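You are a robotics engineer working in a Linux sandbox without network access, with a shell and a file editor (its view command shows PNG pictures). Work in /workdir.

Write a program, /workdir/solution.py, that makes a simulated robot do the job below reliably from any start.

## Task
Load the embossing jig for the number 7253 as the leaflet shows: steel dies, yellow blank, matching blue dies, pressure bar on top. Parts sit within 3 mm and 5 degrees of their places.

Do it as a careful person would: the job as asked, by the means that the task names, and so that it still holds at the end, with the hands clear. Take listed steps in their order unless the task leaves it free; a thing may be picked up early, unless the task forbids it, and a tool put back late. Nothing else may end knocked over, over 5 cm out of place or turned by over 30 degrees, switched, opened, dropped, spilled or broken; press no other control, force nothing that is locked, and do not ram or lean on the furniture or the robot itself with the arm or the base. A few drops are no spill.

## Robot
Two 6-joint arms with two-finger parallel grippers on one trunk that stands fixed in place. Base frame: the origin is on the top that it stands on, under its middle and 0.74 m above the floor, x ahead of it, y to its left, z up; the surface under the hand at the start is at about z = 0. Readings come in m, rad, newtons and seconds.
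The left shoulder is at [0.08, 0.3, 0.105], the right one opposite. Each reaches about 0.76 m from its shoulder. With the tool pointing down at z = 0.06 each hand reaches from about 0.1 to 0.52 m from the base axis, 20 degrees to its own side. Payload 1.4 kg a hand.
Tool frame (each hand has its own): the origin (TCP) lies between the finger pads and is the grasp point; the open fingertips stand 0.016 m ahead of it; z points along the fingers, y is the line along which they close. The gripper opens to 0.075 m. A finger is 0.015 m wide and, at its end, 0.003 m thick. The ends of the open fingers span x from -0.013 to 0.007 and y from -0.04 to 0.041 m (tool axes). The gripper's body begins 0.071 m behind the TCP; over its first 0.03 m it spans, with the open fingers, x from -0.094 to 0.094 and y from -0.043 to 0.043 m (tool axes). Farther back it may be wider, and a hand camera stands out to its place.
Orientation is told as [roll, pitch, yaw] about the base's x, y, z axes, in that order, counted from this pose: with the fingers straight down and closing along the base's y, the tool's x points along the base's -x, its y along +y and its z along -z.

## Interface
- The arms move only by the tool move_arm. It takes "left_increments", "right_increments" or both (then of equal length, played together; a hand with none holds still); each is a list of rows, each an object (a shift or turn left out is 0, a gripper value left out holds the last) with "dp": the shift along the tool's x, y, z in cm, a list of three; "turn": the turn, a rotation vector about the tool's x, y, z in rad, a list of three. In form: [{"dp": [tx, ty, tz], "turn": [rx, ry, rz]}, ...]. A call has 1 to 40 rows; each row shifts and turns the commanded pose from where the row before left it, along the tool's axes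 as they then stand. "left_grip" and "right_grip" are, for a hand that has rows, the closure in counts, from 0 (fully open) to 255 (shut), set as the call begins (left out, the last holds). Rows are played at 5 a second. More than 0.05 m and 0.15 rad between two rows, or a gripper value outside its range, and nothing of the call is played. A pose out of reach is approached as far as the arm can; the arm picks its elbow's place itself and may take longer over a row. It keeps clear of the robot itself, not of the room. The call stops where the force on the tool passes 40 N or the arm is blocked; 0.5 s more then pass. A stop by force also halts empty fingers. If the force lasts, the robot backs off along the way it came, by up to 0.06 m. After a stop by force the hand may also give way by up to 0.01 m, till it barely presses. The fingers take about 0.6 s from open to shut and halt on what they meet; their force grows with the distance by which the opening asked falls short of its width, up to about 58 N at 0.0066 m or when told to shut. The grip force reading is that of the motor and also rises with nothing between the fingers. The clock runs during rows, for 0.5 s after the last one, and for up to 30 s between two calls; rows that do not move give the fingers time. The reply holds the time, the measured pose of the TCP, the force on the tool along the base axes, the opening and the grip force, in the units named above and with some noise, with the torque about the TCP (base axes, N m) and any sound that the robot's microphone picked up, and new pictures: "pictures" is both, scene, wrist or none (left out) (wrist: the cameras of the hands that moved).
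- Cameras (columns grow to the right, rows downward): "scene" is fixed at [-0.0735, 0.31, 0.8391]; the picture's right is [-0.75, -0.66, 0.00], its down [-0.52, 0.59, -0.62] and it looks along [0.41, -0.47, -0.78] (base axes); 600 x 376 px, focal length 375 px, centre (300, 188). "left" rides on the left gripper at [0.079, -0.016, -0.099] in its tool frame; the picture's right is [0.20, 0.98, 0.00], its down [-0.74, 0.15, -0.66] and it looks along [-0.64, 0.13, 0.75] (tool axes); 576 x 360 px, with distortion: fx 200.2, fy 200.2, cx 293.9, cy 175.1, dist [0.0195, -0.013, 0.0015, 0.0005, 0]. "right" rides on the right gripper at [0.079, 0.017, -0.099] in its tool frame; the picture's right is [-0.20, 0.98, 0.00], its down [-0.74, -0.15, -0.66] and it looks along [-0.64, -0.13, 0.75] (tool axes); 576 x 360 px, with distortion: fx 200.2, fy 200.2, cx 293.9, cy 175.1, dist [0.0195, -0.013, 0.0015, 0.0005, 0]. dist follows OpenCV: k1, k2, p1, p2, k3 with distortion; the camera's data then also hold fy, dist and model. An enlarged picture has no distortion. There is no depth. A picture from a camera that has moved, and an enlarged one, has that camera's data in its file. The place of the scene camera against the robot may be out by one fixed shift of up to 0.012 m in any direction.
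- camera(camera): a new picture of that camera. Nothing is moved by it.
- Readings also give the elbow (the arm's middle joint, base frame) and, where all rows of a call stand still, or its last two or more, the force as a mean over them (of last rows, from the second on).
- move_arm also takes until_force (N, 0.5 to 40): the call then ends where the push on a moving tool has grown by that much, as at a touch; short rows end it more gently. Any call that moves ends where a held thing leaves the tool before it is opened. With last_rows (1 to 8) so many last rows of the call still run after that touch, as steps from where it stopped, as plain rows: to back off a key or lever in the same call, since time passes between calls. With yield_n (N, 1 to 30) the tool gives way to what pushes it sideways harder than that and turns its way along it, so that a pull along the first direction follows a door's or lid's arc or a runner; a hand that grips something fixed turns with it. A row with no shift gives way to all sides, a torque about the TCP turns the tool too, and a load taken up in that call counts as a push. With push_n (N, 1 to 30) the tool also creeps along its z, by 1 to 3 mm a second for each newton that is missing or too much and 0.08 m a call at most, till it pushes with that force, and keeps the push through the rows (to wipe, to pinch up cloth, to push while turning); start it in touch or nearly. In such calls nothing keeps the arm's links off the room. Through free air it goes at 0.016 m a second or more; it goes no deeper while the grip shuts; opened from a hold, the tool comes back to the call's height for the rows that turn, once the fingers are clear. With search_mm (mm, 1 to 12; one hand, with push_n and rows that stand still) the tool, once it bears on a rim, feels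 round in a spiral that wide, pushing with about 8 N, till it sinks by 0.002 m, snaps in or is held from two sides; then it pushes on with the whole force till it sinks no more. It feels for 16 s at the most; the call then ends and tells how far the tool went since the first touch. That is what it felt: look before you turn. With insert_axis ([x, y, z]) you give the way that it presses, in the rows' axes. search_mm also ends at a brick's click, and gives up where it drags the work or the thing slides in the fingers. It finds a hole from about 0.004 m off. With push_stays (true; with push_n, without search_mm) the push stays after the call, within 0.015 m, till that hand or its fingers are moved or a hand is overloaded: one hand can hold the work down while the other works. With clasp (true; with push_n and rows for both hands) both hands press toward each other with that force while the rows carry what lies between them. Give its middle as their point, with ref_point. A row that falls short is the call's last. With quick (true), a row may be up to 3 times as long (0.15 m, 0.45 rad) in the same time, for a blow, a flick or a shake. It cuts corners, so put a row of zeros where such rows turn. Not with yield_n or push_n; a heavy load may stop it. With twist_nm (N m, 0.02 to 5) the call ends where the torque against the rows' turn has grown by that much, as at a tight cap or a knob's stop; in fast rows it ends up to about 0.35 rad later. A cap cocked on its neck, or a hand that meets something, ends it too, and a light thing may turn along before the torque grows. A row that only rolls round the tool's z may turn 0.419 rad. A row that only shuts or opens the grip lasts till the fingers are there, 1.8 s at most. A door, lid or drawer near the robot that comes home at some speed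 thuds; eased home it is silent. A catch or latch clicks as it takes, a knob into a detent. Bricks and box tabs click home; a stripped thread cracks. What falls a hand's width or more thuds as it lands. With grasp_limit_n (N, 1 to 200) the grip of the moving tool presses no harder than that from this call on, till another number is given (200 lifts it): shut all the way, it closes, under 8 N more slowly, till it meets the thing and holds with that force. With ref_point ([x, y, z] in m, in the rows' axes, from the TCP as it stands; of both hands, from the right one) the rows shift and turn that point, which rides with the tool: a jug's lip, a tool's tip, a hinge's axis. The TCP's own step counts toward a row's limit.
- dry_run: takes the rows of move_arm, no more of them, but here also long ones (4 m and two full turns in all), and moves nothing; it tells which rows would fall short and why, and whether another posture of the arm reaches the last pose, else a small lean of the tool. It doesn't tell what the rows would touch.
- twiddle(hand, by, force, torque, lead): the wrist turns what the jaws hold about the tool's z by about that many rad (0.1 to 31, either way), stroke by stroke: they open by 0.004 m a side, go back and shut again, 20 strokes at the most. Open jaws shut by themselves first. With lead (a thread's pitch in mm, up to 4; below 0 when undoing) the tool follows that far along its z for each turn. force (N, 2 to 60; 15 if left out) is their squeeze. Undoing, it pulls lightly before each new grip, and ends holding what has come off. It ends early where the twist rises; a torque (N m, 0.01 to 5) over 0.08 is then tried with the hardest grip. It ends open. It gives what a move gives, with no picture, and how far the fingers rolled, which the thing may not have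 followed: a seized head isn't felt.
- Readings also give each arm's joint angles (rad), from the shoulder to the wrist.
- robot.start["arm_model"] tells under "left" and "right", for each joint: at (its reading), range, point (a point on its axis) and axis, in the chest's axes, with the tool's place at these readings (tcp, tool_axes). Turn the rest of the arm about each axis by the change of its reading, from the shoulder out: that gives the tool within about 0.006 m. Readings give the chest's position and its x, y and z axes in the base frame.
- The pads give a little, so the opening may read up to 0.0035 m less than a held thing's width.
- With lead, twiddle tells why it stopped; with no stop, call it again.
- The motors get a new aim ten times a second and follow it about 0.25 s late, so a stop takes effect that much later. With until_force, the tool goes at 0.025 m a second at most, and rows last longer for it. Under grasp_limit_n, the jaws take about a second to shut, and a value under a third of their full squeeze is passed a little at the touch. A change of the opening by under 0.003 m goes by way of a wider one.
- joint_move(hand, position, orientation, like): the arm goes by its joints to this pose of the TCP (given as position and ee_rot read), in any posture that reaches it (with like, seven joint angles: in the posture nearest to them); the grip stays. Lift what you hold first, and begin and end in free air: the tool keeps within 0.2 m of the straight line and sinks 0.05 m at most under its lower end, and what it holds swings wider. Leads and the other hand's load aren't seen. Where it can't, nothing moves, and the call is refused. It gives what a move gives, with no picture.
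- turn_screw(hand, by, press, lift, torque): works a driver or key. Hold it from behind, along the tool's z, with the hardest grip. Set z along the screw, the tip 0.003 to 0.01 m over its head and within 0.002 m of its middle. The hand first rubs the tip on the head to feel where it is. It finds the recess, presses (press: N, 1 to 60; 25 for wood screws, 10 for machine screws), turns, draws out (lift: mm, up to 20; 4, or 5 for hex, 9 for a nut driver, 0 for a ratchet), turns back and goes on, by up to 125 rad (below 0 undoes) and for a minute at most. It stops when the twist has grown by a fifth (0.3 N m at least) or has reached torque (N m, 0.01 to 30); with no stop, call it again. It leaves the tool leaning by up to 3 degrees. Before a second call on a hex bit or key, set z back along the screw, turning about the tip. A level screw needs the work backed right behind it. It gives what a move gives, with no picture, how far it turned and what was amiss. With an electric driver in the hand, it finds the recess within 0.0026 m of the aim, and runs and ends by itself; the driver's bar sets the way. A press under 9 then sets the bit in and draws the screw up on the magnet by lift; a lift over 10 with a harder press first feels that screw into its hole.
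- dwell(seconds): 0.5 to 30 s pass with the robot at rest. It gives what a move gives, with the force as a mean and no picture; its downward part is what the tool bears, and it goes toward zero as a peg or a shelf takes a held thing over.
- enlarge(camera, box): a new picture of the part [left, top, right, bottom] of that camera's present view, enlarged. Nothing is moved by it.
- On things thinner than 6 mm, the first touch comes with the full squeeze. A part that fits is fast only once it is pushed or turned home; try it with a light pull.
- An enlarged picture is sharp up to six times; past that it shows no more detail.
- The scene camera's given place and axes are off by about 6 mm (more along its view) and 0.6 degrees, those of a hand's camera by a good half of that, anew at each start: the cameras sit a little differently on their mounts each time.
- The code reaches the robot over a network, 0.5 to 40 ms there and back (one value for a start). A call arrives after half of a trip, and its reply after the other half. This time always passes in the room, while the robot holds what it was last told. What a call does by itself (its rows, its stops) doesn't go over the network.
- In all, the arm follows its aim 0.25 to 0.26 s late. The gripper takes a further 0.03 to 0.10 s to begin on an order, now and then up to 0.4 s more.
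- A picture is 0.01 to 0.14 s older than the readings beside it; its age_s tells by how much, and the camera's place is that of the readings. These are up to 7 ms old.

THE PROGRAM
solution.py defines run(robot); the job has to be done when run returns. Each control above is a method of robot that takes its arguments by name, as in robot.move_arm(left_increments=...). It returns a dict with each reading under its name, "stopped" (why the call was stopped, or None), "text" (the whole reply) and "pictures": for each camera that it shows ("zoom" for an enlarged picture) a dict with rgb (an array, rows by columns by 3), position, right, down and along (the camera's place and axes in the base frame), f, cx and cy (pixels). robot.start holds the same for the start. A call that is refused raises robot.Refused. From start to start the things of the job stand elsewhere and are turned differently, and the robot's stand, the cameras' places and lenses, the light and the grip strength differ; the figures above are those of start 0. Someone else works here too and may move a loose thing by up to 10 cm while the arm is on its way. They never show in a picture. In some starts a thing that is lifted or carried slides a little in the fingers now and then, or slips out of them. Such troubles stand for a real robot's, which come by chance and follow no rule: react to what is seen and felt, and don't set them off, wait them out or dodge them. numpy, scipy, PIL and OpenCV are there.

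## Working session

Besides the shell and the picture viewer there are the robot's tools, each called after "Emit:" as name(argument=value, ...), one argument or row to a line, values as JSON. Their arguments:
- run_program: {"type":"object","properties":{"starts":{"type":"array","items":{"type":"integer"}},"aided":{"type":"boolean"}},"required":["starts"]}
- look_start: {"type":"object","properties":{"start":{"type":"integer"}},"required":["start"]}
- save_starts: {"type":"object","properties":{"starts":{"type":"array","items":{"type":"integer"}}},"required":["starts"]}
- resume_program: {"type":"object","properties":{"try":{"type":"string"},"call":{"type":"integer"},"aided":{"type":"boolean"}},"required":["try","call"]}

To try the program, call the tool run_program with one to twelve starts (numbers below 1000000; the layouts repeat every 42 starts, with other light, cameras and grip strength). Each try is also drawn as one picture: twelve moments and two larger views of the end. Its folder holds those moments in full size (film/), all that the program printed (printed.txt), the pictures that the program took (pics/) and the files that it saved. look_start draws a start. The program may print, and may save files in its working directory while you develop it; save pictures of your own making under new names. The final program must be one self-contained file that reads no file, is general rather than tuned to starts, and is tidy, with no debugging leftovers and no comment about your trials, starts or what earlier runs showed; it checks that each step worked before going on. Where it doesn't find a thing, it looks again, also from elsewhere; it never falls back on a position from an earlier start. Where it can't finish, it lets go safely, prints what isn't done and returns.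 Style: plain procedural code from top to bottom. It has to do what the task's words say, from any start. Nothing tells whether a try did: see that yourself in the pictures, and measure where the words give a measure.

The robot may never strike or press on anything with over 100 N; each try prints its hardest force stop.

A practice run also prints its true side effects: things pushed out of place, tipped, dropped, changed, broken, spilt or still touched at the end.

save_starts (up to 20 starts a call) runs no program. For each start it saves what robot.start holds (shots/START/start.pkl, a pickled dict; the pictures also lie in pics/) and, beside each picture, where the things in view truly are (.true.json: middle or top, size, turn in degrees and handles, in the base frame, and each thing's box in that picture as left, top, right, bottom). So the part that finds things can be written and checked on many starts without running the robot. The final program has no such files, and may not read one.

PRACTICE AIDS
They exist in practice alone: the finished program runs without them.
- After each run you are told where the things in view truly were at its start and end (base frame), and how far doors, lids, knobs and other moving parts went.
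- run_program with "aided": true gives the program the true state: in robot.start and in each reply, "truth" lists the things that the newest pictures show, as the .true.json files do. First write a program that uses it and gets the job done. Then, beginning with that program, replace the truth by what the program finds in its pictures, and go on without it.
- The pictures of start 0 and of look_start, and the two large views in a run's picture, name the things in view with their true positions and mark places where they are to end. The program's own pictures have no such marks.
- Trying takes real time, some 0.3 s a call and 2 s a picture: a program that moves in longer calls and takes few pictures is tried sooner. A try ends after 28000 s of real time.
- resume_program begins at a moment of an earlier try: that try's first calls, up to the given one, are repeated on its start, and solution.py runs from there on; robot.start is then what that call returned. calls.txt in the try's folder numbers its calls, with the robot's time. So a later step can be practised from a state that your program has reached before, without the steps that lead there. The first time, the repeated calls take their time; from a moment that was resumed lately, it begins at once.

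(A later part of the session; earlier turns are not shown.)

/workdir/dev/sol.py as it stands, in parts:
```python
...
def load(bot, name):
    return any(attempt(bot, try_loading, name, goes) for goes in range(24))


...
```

```bash
cd /workdir; grep -n "^def " solution.py | tr '\n' ' ' | cut -c1-9000; echo; cat dev/src/f_run.py
```

```text
66:def rotation(vector): 70:def turn_of(matrix): 74:def rx(angle): 78:def ry(angle): 82:def rz(angle): 86:def pose(axes=np.eye(3), place=(0, 0, 0)): 92:def inverse(frame): 96:def apply(frame, points): 100:def shifted(frame, shift): 104:def raised(frame, height): 108:def distance(a, b): 112:def yaw_of(frame): 116:def tilt_of(frame): 120:def lying(x, y, z, yaw): 124:def wrap(angle): 128:def unit(vectors): 132:def ramp(value, zero, one): 136:def kind_of(name): 140:def corners(name, margin=0.0): 146:def middle_of(name): 150:def flips(name, frame): 156:def face_up(frame): 163:def stance(name, face): 171:def foot_of(name, frame): 175:def settled(name, frame, z): 181:def slots(name): 189:def forward(hand, joints): 198:def joints_for(hand, tool): 213:def picture_pose(picture): 218:def make_view(picture, camera_pose, cast): 244:def project(view, points): 249:def sample(image, pixels): 254:def cover(view, points): 262:def cover_hand(view, tool, opening): 274:def trace(polygon, z, step, trim=0.0): 286:def rectangle(width, length): 291:def outlines(name, face): 310:def flat_edge(points, normals, colour, rule): 314:def body_edges(name, face, eye): 338:def facing(name, eye): 344:def edges(name, frame, eye, pinned): 361:def hidden(points, eye, name, frame): 369:def seek(view, pixels, normals, colour, rule, reach): 397:def visible(view, points, screens): 405:def slopes_at(view, points, across, frame): 412:def pin_rows(view, frame, reach, screens):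 437:def edge_rows(view, name, frame, reach, riders, screens, pinned): 459:def match_edges(views, name, guess, spread, doubt, riders, screens, pinned): 483:def fit(views, name, guess, spread, doubt, riders={}, screens={}, pinned=False): 505:def ground(centre, half, step, z): 511:def disc(diameter): 515:def overhead(view, image, grid): 522:def long_guesses(view, name, z): 536:def shows_stripe(view, frame): 543:def turned_patch(polygon, degrees, step, half): 550:def die_shade(view, kind): 554:def die_spots(view, kind): 571:def pattern_size(kind): 578:def pattern(name, face, degrees): 592:def best_match(view, names, guess, reach, turns): 613:def grain(image, faint): 620:def box_pattern(screen, place, box, axes): 632:def tumbled_dies(view, name, place, reach, others): 660:def tumbled_strips(view, name, place, reach): 671:def marking(name): 684:def read_digit(view, kind, frame): 699:def fingertip(view, point): 729:def read_pose(reading, hand): 733:def first_model(start): 743:def new_bot(robot): 760:def forget(bot, name): 764:def joint_errors(model, hand, joints): 771:def arm_shift(model, hand): 775:def true_pose(model, hand, joints): 779:def read_joints(bot, hand): 783:def tool_pose(bot, hand): 787:def motor_joints(bot, hand, tool): 792:def radius_of(hand, frame): 796:def at_radius(hand, frame, radius): 800:def leeway(bot, hand, tool): 808:def opening(bot, hand): 812:def learn(bot, hand, name, found, z): 841:def look(bot, camera, points=None): 861:def between(start, goal, step, angle): 868:def row_to(start, goal): 873:def play(bot, hand, rows, width=None, **options): 886:def anchor(bot, hand): 896:def move(bot, hand, goals, width=None, step=0.03, rest=1, free=True): 918:def lower(bot, hand, goal, step, up=(0, 0, 1)): 926:def sink(bot, hand, goal): 938:def lift(bot, hand, height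): 944:def grip(bot, hand, width, **options): 957:def cells(points): 962:def stamp(heights, points, height): 967:def map_floor(bot, views): 987:def obstacles(bot, without, margin): 1001:def finger_points(width): 1008:def hand_points(hand, tool, width): 1014:def part_points(name): 1019:def value_at(image, points): 1024:def clearance(heights, points): 1028:def within_reach(bot, hand, frame): 1043:def levelled(tool, held): 1049:def upper_hull(values): 1059:def by_joints(hand, first, last): 1064:def droop(name): 1069:def route(bot, hand, start, goal, width, name=None, held=None): 1091:def thinned(path, step): 1101:def clear_of_robot(bot, hand, paths, spare): 1115:def drawn_in(base, roll=0.0): 1120:def way_to(bot, hand, goal, width): 1130:def travel(bot, hand, goal, width=None): 1138:def step_clear(bot, hand): 1151:def swing_to(bot, hand, joints): 1158:def rise(bot, hand): 1170:def park(bot, hand): 1178:def other_hand(hand): 1182:def nearer_hand(frame): 1192:def grasps(kind, face): 1223:def span_of(name, held): 1227:def touching_down(name, held, frame): 1233:def laying(name, held): 1251:def tops_for(name): 1256:def in_jig(name, slot, held): 1265:def slot_for(bot, hand, name, held, spare=0.04): 1282:def base_gap(points): 1289:def pick_cost(bot, hand, name, frame, grasp, heights): 1307:def direct_grasps(bot, name): 1317:def resting_places(bot, hand, name, held): 1344:def over_slot(bot, name, slot, held, height=None): 1350:def viewpoint(bot, hand, name, grasp): 1361:def choose_grasp(bot, name): 1391:def pushing(hand, point, roll, tilt): 1397:def stroke_for(bot, hand, touch, way, length, back, heights): 1410:def pushes_from(bot, hand, name, frame, heights): 1425:def choose_push(bot, name): 1446:def is_wedged(bot, name): 1456:def ways_out(bot, name): 1472:def choose_drag(bot, name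): 1503:def rest_height(name): 1507:def height_under(name, frame): 1512:def lookout(base, side, shoulder=-0.35, pitch=-0.3): 1517:def find_mount(bot, hand): 1537:def screens_for(bot, name): 1546:def hide_stripe(bot, views, name): 1553:def fit_thing(bot, views, name, guess, spread, doubt, pinned=False): 1558:def fit_around(bot, views, name, guess, spread, doubt, rings=2): 1568:def laid_down(view, name, frame, z): 1575:def identify(view, kind, spot): 1583:def is_level(name, frame, slack=1): 1589:def shows(view, name, found): 1603:def afloat(heights, name, frame): 1609:def search_near(bot, hand, name, place, reach): 1638:def scan(bot, camera, wanted): 1676:def is_dud(bot, spot): 1682:def sweep(bot, wanted, thorough=False): 1706:def aim_at(bot, hand, point, side, shoulder): 1719:def look_from_above(bot, name, frame, side): 1728:def find(bot, name): 1744:def look_again(bot, name, side): 1753:def calibrate(bot, hand): 1768:def survey(bot): 1788:def sight(bot, hand, name, first=False): 1810:def squared(name, held): 1821:def check_hold(bot): 1831:def see_held(bot, view=None, pinned=False): 1861:def push(bot, name, hand, stroke, shift): 1883:def check_unmoved(bot, name, planned): 1890:def approach(bot, hand, name, grasp): 1899:def drag(bot, name, hand, press, shift): 1921:def pick(bot, hand, name, grasp): 1964:def let_go(bot, extra): 1977:def set_aside(bot): 2007:def see_work(bot, hand, name, frame, doubt): 2022:def ends_in_jig(bot, name, frame): 2031:def see_both(bot, doubt=0.004, pinned=False): 2040:def pass_tops(bot, slot, top): 2059:def insert(bot, slot): 2077:def sits(bot, hand, name): 2095:def back_off(bot): 2108:def try_loading(bot, name, goes): 2143:def attempt(bot, step, *arguments): 2154:def load(bot, name): 2158:def put_down_anywhere(bot): 2164:def run(robot): 

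# ---------------------------------------------------------------- picking up

ON_PINS = [0.004, 0.004, 0.004, 0.04, 0.04, 0.04]
# Where a part may have got to in the fingers: shifts along the tool's x and z, and a turn about its y.
SLIDES = [(-0.008, 0, 0), (0.008, 0, 0), (0, 0.005, 0)] + [(0, 0, turn) for turn in (-0.15, 0.15, -0.3, 0.3, -0.5, 0.5)]


def sight(bot, hand, name, first=False):
    """Measures a part from close by."""
    guess = bot.things[name]
    view = look(bot, hand, apply(guess, corners(name, 0.025 if first else 0.01)))
    spread, guesses = FALLEN if face_up(guess) != 3 else ON_TABLE if is_level(name, guess) else TUMBLED, [guess]
    if first:
        turns = range(-24, 25, 8) if kind_of(name) in DIES else range(-6, 7, 2)
        guesses = [best_match(view, [name], raised(guess, z), 0.035, turns)[2] for z in (0, -0.012, 0.012)]
    doubt, rings = (0.007, 0) if first else (0.004, 1)
    found = max((fit_around(bot, [view], name, frame, spread, doubt, rings) for frame in guesses),
                key=lambda found: found.quality)
    borne = afloat(obstacles(bot, [name], 0.008), name, found.pose) < 0.02
    if not (borne and shows(view, name, found) if first else found.quality > 0.42):
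        forget(bot, name)
        raise Trouble(f'the {name} does not lie where it was seen')
    bot.traces.pop(name, None)
    frame = found.pose
    if first and is_level(name, frame) and face_up(frame) == 3 and name != 'bar':
        frame = learn(bot, hand, name, found, height_under(name, frame))
    bot.things[name] = settled(name, frame, foot_of(name, frame)[2, 3]) if is_level(name, frame) else frame


def squared(name, held):
    """A part's pose in the tool's frame, set square and central between the pads, and how far it may be off that."""
    axis = held[:3, abs(held[1, :3]).argmax()]
    turn = np.cross(axis * np.sign(axis[1]), [0, 1, 0]) * ([0, 0, 1] if name == 'blank' else 1)
    axes, middle = rotation(turn) @ held[:3, :3], (held @ middle_of(name))[:3, 3]
    shifts = [0.04, 0.002, 0.012] if name == 'bar' else [0.006, 0.0007, 0.004]
    turns = [0.04 if name == 'blank' else 0.01, 0.08, 0.01]
    return (pose(axes, middle * [1, 0, 1]) @ inverse(middle_of(name)),
            np.sqrt(np.square([shifts, turns]) @ axes ** 2).ravel())


def check_hold(bot):
    """Gives the held part up for lost if the fingers have closed past its width."""
    held = bot.held
    if held and opening(bot, held.hand) < min(held.span, SIZE[kind_of(held.name)][0]) - 0.008:
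        bot.held, bot.things[held.name] = None, tool_pose(bot, held.hand) @ held.pose
        forget(bot, held.name)
        grip(bot, held.hand, OPEN if tool_pose(bot, held.hand)[2, 3] > 0.1 else held.span + 0.007)
        raise Trouble(f'the {held.name} has slipped out of the fingers')


def see_held(bot, view=None, pinned=False):
    """Measures how the part lies in the fingers; returns whether it could be made out.

    Where the fingers hide the bar's end and hole, it is taken not to have slid along its length.
    """
    check_hold(bot)
    held, tool = bot.held, tool_pose(bot, bot.held.hand)
    views = [view or look(bot, held.hand, apply(tool @ held.pose, corners(held.name, 0.015)))]
    if held.name == 'bar':
        holes, middle = apply(held.pose, [[0, y, SIZE['bar'][2]] for y, _ in HOLES['bar']]), held.pose[:3, 3]
        hole = holes[holes[:, 0].argmin()]
        views += [look(bot, held.hand, apply(tool, [point])) for point in (hole, middle + 0.6 * (middle - hole))]
    hide_stripe(bot, views, held.name)
    guess, spread = squared(held.name, held.pose)
    if pinned and held.name == 'bar':
        spread[1] = 0.0005
    best = fit(views, held.name, tool @ guess, spread, 0.006 if held.name == 'bar' else 0.004, pinned=pinned)
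    others = [held.gripped] * int(best.quality < 0.75 and not (pinned and held.name == 'bar'))
    others += [pose(ry(turn), [0 if pinned else x, 0, z]) @ guess for x, z, turn in SLIDES if best.quality < 0.6]
    for other in others:
        found = fit(views, held.name, tool @ other, spread, 0.005, pinned=pinned)
        best = found if found.quality > best.quality + 0.03 and found.support > best.support else best
    if best.quality > 0.35:
        along = best.pose[:3, 1]
        if along @ best.error[:3, :3] @ along > 0.004 ** 2 and held.name == 'bar':
            best.pose = shifted(best.pose, along * (along @ (tool @ held.pose - best.pose)[:3, 3]))
        held.pose = inverse(tool) @ best.pose
    return best.quality > 0.35


def push(bot, name, hand, stroke, shift):
    """Pushes a die along the table. The stroke goes in short steps, so that the arm learns the load."""
    planned = bot.things[name]
    park(bot, other_hand(hand))
    over = pose(stroke[0][:3, :3], (planned @ middle_of(name))[:3, 3] + [0, 0, 0.05] - 0.02 * stroke[0][:3, 0])
    travel(bot, hand, within_reach(bot, hand, shifted(over, -0.015 * over[:3, 2])), 0.0)
    sight(bot, hand, name, first=True)
    check_unmoved(bot, name, planned)
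    stroke = [shifted(tool, (foot_of(name, bot.things[name]) - foot_of(name, planned))[:3, 3]) for tool in stroke]
    move(bot, hand, [within_reach(bot, hand, raised(stroke[0], 0.025))], step=0.008)
    lower(bot, hand, raised(stroke[0], 0.001), 0.005)
    bot.things[name] = shifted(bot.things[name], shift)
    forget(bot, name)
    trim = bot.arms[hand].trim
    for tool in stroke[1:]:
        move(bot, hand, [raised(tool, -0.003)], step=0.003)
    bot.arms[hand].trim = trim
    move(bot, hand, [stroke[-2]], step=0.003)
    lift(bot, hand, 0.06)
    grip(bot, hand, OPEN)


def check_unmoved(bot, name, planned):
    frame = bot.things[name]
    turn, height = np.linalg.norm(turn_of(inverse(planned) @ frame)), abs(frame[2, 3] - planned[2, 3])
    if distance(frame, planned) > 0.03 or turn > 0.2 or height > 0.012:
        raise Trouble(f'the {name} does not lie as expected')


def approach(bot, hand, name, grasp):
    """Takes the hand over the part and looks at it."""
    planned = bot.things[name]
    bot.tried.append((name, hand, id(grasp)))
    travel(bot, hand, viewpoint(bot, hand, name, grasp), grasp.wide)
    sight(bot, hand, name, first=True)
    check_unmoved(bot, name, planned)


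def drag(bot, name, hand, press, shift):
    """Draws a long part along the table with the shut fingertips pressed on its top, pulling ever harder."""
    park(bot, other_hand(hand))
    approach(bot, hand, name, press)
    if not is_wedged(bot, name):
        return
    tool, bot.baulked = bot.things[name] @ press.tool, []
    travel(bot, hand, raised(tool, 0.03), 0.0)
    lower(bot, hand, raised(tool, 0.006), 0.008)
    sink(bot, hand, raised(tool, -0.01))
    goal, depth = shifted(tool_pose(bot, hand), shift), 0.016 if name == 'bar' else 0.007
    bot.things[name] = shifted(bot.things[name], shift)
    forget(bot, name)
    for lead in (0.005, 0.02, 0.035, 0.055, 0.08):
        pressed = raised(tool_pose(bot, hand), -depth)
        rest = (goal - pressed)[:3, 3] * [1, 1, 0]
        if rest @ unit(shift) > 0.006:
            move(bot, hand, [pressed, shifted(pressed, rest + lead * unit(shift))], step=0.004, free=False)
    lift(bot, hand, 0.07)
    grip(bot, hand, OPEN)


def pick(bot, hand, name, grasp):
    def above(height):
        return bot.things[name] @ shifted(grasp.tool, height * grasp.up)

    if kind_of(name) not in DIES:
        travel(bot, hand, within_reach(bot, hand, above(0.035)))
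        sight(bot, hand, name)
    for height in (0.018 if abs(face_up(bot.things[name])) == 3 else 0.03, 0.001, 0, 0):
        if tool_pose(bot, hand)[2, 3] < above(height)[2, 3] + 0.001:
            move(bot, hand, [above(height + 0.008)], step=0.005)
        lower(bot, hand, above(height), 0.005, bot.things[name][:3, :3] @ grasp.up)
        sight(bot, hand, name)
        miss = (inverse(bot.things[name]) @ tool_pose(bot, hand) - grasp.tool)[:3, 3]
        high, aside = miss @ grasp.up, np.linalg.norm(np.cross(miss, grasp.up))
        if aside < 0.0035 and -0.003 < high < 0.0015:
            break
    if aside > 0.007 or abs(high) > 0.004:
        bot.baulked.append(name)
        bot.tried += [(name, hand, id(other)) for other in grasps(kind_of(name), face_up(bot.things[name]))
                      if other.spot == grasp.spot]
        raise Trouble(f'the fingers have not got down beside the {name}')
    if grasp.shallow:
        sink(bot, hand, above(-0.012))
    in_tool = inverse(tool_pose(bot, hand)) @ bot.things[name]
    grip(bot, hand, 0.0, grasp_limit_n=30 if name == 'blank' else 200)
    if not -min(0.0045, grasp.span / 6) < opening(bot, hand) - grasp.span < 0.003:
        grip(bot, hand, grasp.wide)
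        raise Trouble(f'the fingers have missed the {name}')
    if name == 'blank' and is_level(name, bot.things[name]) and bot.things[name][2, 3] > BATTEN / 2:
        stamp(bot.floor, apply(bot.things[name], np.c_[rectangle(0.024, 0.16), np.zeros(4)]), BATTEN)
    gripped = squared(name, in_tool)[0]
    bot.held = SimpleNamespace(name=name, hand=hand, pose=gripped, gripped=gripped, span=grasp.span, tries=0)
    lift(bot, hand, 0.028)


# ---------------------------------------------------------------- putting down

# Offsets, along the tool's x and y and in units of the part's play, for one attempt on the pins after another.
# The bar's place is least sure along its length.
ATTEMPTS = [(0, 0), (0, 0), (1, 0), (-1, 0), (0, 0), (0, 0.8), (0, -0.8), (2, 0), (-2, 0)]
BAR_ATTEMPTS = [(x, 0) for x in (0, 0, 1, -1, 2, -2, 0.5, -0.5, 1.5, -1.5, 2.7, -2.7)] + [(0, 1), (0, -1)]


def let_go(bot, extra):
    """Opens the fingers by a little and takes them up and away; a finger that is under the part is drawn out first."""
    held = bot.held
    move(bot, held.hand, [raised(tool_pose(bot, held.hand), -0.0005)], free=False)
    bot.things[held.name] = tool_pose(bot, held.hand) @ held.pose
    tool = tool_pose(bot, held.hand)
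    grip(bot, held.hand, opening(bot, held.hand) + extra * (1 - abs(tool[2, 1])))
    bot.held = None
    if abs(tool[2, 1]) > 0.5:
        move(bot, held.hand, [shifted(tool, -0.025 * tool[:3, 2])], step=0.005)
    lift(bot, held.hand, 0.035)


def set_aside(bot):
    """Puts the held part on a free place of the table from which it can go on to the jig."""
    held, refused = bot.held, []
    _, tilted, rest = laying(held.name, held.pose)
    for place in resting_places(bot, held.hand, held.name, held.pose)[:200]:
        if len(refused) > 5:
            break
        if any(distance(place, other) < 0.06 for other in refused):
            continue
        tool = place @ tilted @ inverse(held.pose)
        path = route(bot, held.hand, tool_pose(bot, held.hand), raised(tool, 0.035), held.span, held.name, held.pose)
        refused.append(place)
        if not path or not clear_of_robot(bot, held.hand, [path + [tool]], 0.012 - 0.006 * max(held.tries - 4, 0)):
            continue
        travel(bot, held.hand, path[-1])
        see_held(bot)
        tool = place @ tilted @ inverse(held.pose)
        lower(bot, held.hand, raised(tool, 0.01), 0.009)
        sink(bot, held.hand, raised(tool, -0.008))
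        if tool_pose(bot, held.hand)[2, 3] > tool[2, 3] + 0.01:
            lift(bot, held.hand, 0.03)
            continue
        let_go(bot, 0.016)
        bot.things[held.name] = settled(held.name, bot.things[held.name] @ inverse(tilted) @ rest, 0)
        return
    if held.tries > 5:
        rise(bot, held.hand)
    raise Trouble(f'there is no free place for the {held.name}')


def see_work(bot, hand, name, frame, doubt):
    """Measures the jig, with a part at this pose on or over it; returns the view of the part."""
    views = [look(bot, hand, apply(frame, corners(name, 0.018))),
             look(bot, hand, apply(bot.things['jig'], corners('jig', 0.015)))]
    bot.things[name] = frame
    found = fit_around(bot, views, 'jig', bot.things['jig'], [0.015, 0.015, 0.006, 0.02, 0.02, 0.04], doubt)
    if found.quality < 0.45:
        forget(bot, 'jig')
        raise Trouble('the jig does not stand where it was seen')
    bot.traces.pop('jig', None)
    bot.things['jig'] = learn(bot, hand, 'jig', found, FEET) if doubt > 0.005 else found.pose
    views[0].pose = tool_pose(bot, hand) @ bot.arms[hand].mount
    return views[0]


def ends_in_jig(bot, name, frame):
    """Where the holes of a part at this pose, or the blank's edges by the outer pins, lie in the jig's frame."""
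    if name == 'blank':
        ends = [(x, y, 0) for y in (0.08, -0.08) for x in (0.0225, -0.0225)]
    else:
        ends = [(0, y, 0) for y, _ in HOLES[kind_of(name)]]
    return apply(inverse(bot.things['jig']) @ frame, ends)


def see_both(bot, doubt=0.004, pinned=False):
    """Measures the jig and the held part; returns the heights of the part's two ends in the jig's frame."""
    check_hold(bot)
    held = bot.held
    if not see_held(bot, see_work(bot, held.hand, held.name, tool_pose(bot, held.hand) @ held.pose, doubt), pinned):
        raise Trouble(f'the {held.name} cannot be made out in the fingers')
    return ends_in_jig(bot, held.name, tool_pose(bot, held.hand) @ held.pose)[:, 2].reshape(2, -1).min(1)


def pass_tops(bot, slot, top):
    """Steers the held part by sight past the tops of the pins or posts at this height."""
    held = bot.held
    name, hand, play_of = held.name, held.hand, [0.0011 if kind_of(held.name) in DIES else 0.0022, 0.0011]
    for steps in BAR_ATTEMPTS if name == 'bar' else ATTEMPTS:
        offset = pose(place=tool_pose(bot, hand)[:3, :2] @ np.multiply(steps, play_of) * [1, 1, 0])
        lower(bot, hand, offset @ over_slot(bot, name, slot, held.pose, top + 0.008), 0.003)
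        see_both(bot)
        lower(bot, hand, offset @ over_slot(bot, name, slot, held.pose, top + 0.002), 0.002)
        move(bot, hand, [offset @ over_slot(bot, name, slot, held.pose, top - 0.008)], step=0.002, rest=2, free=False)
        height = see_both(bot, pinned=True).max()
        if height < top - 0.0035:
            along = (inverse(bot.things['jig'] @ slot) @ tool_pose(bot, hand) @ held.pose)[1, 3]
            held.pose = held.pose @ pose(place=[0, -along * (name == 'bar'), 0])
            return
        lift(bot, hand, top + HOVER - height)
    raise Trouble(f'the {name} does not find its way over the pins')


def insert(bot, slot):
    """Brings the held part over its pins, lowers it to its seat and lets go."""
    held = bot.held
    hover = raised(over_slot(bot, held.name, slot, held.pose), droop(held.name))
    travel(bot, held.hand, within_reach(bot, held.hand, hover))
    see_both(bot, 0.012)
    if slot_for(bot, held.hand, held.name, held.pose, 0.01) is None:
        raise Trouble(f'the {held.name} has turned too far in the fingers')
    for top in tops_for(held.name):
        pass_tops(bot, slot, top)
    for short in (0.003, 0.005, 0.008):
        sink(bot, held.hand, over_slot(bot, held.name, slot, held.pose, slot[2, 3] - 0.001))
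        if see_both(bot, pinned=True).mean() < slot[2, 3] + short + 0.003 * (held.name == 'blank'):
            return let_go(bot, 0.007)
        move(bot, held.hand, [raised(tool_pose(bot, held.hand), 0.003)], step=0.002, free=False)
    raise Trouble(f'the {held.name} sticks on the pins')


def sits(bot, hand, name):
    """Whether a part is seen to sit in its place; if so, it is noted as loaded."""
    slot = min(slots(name), key=lambda slot: abs(wrap(yaw_of(inverse(bot.things[name]) @ bot.things['jig'] @ slot))))
    if distance(bot.things[name], bot.things['jig'] @ slot) > 0.02:
        return False
    view = see_work(bot, hand, name, bot.things[name], 0.008)
    found = max((fit_thing(bot, [view], name, guess, ON_PINS, 0.006, pinned=True)
                 for guess in (bot.things[name], bot.things['jig'] @ slot)), key=lambda found: found.quality)
    off = ends_in_jig(bot, name, found.pose) - ends_in_jig(bot, name, bot.things['jig'] @ slot)
    if found.quality < 0.35 or abs(off).max() > (0.0035 if kind_of(name) in DIES else 0.007):
        return False
    bot.loaded[name] = slot
    del bot.things[name]
    return True


# ---------------------------------------------------------------- the job

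def back_off(bot):
    """After a trouble: takes a hand that is low up and away."""
    try:
        check_hold(bot)
    except Trouble as trouble:
        print(f'{trouble}.'.capitalize())
    for hand in HANDS:
        if not bot.arms[hand].parked:
            if tool_pose(bot, hand)[2, 3] < 0.1:
                lift(bot, hand, min(0.12 - tool_pose(bot, hand)[2, 3], 0.06))
            step_clear(bot, hand)


def try_loading(bot, name, goes):
    """One go at taking a part toward its place in the jig; returns whether it sits there."""
    find(bot, 'jig')
    if not bot.held:
        find(bot, name)
        stroke = choose_drag(bot, name) if is_wedged(bot, name) and goes % 3 < 2 else None
        if stroke:
            drag(bot, name, *stroke)
            return False
        choice = choose_grasp(bot, name)
        awkward = choice is None or (goes < 7 and radius_of(choice[0], bot.things[name]) > FAR)
        stroke = choose_push(bot, name) if awkward and kind_of(name) in DIES else None
        if stroke:
            push(bot, name, *stroke)
            return False
        if choice is None:
            look_again(bot, name, (-1) ** goes)
            raise Trouble(f'no hand can take the {name} where it lies')
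        hand, grasp = choice
        approach(bot, hand, name, grasp)
        if sits(bot, hand, name):
            return True
        pick(bot, hand, name, grasp)
    hand, bot.held.tries = bot.held.hand, bot.held.tries + 1
    place = slot_for(bot, hand, name, bot.held.pose) if see_held(bot) and bot.held.tries < 4 else None
    if place is None:
        set_aside(bot)
        return False
    insert(bot, place[1])
    if sits(bot, hand, name):
        return True
    forget(bot, name)
    raise Trouble(f'the {name} does not sit in its place')


def attempt(bot, step, *arguments):
    """Runs a step and returns its result; after a trouble it backs off and returns None."""
    try:
        return step(bot, *arguments)
    except (Trouble, bot.robot.Refused) as trouble:
        print(f'{trouble}.'.capitalize())
    if step is not back_off:
        attempt(bot, back_off)
    return None


def load(bot, name):
    return any(attempt(bot, try_loading, name, goes) for goes in range(24))


def put_down_anywhere(bot):
    held = bot.held
    sink(bot, held.hand, raised(tool_pose(bot, held.hand), -0.01 - (tool_pose(bot, held.hand) @ held.pose)[2, 3]))
    let_go(bot, 0.016)


def run(robot):
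    bot = new_bot(robot)
    if any(attempt(bot, survey) for _ in range(3)):
        for name in ORDER:
            if not load(bot, name):
                break
    for step in (set_aside, put_down_anywhere):
        if bot.held:
            attempt(bot, step)
    for hand in HANDS:
        attempt(bot, park, hand)
    missing = [name for name in ORDER if name not in bot.loaded]
    print('Not done: ' + ', '.join(missing) + '.' if missing else 'The jig is loaded.')
```

```bash
mkdir -p /workdir/check && cd /workdir && cat > dev/verify.py <<'EOF'
import json, glob, sys, numpy as np, cv2
JIG = {32:(.345,-.03,-90),33:(.345,-.03,-90),34:(.255,.01,-162),35:(.345,-.03,-90),36:(.345,-.03,-90),37:(.345,-.23,-90),
       38:(.215,-.351,74.5),39:(.283,-.212,-143),40:(.347,-.002,78),41:(.345,-.13,-90)}
S = 0.0006
gx, gy = np.meshgrid(np.arange(-.15,.15,S), np.arange(.06,-.06,-S))
def warp(f, jig, z):
    c = json.load(open(f[:-4]+'.json')); im = cv2.imread(f)
    a = np.radians(jig[2]); P = np.stack([jig[0]+gx*np.cos(a)-gy*np.sin(a), jig[1]+gx*np.sin(a)+gy*np.cos(a), gx*0+z], -1)-c['position']
    L = P @ np.array([c['right'], c['down'], c['along']]).T
    d = np.maximum(L[...,2], 1e-3)
    return cv2.remap(im, (c['f']*L[...,0]/d+c['cx']).astype('f4'), (c['f']*L[...,1]/d+c['cy']).astype('f4'), cv2.INTER_LINEAR)
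def counts(m): return [m[(abs(gx-x)<.024)&(abs(gy)<.03)].mean() for x in (-.075,-.025,.025,.075)]
rows = []
for s in map(int, sys.argv[2:]):
    fs = sorted(glob.glob(f'runs/053_start{s}/pics/*_zoom.png'), key=lambda f:int(f.split('/')[-1].split('_')[0]))
    best = {'steel':(-1,None,''), 'blue':(-1,None,'')}
    for f in fs[len(fs)//3:]:
        w = warp(f, JIG[s], .033); b,g,r = [w[...,i].astype(float)+6 for i in range(3)]
        white = (w.min(2)>120)&(abs(np.log(r/b))<.25); yellow = (b/g<.45)&(r/g<1.5)&(g>90); blue = b/r>1.6; red = r/g>2.2
        sc = min(counts(white)) - max(counts(blue))*.2 - np.mean(counts(yellow))*.05
        if sc>best['steel'][0]: best['steel']=(sc,w,f)
        sc = min(counts(blue)) - 3*np.mean(counts(red))
        if sc>best['blue'][0]: best['blue']=(sc,warp(f,JIG[s],.047),f)
    tiles = [(best['steel'][1],best['steel'][2]),(best['blue'][1],best['blue'][2]),(warp(fs[-1],JIG[s],.055),fs[-1])]
    row=[]
    for w,f in tiles:
        w=w.copy(); cv2.putText(w,f"{s} {f.split('/')[-1][:-9]}",(3,16),0,.55,(255,255,255),2); row.append(w)
    rows.append(np.hstack(row))
cv2.imwrite(sys.argv[1], np.vstack(rows))
EOF
python3 dev/verify.py check/a.png 32 33 34 35 36 & python3 dev/verify.py check/b.png 37 38 39 40 41; wait; ls check
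```

```text
a.png
b.png
```

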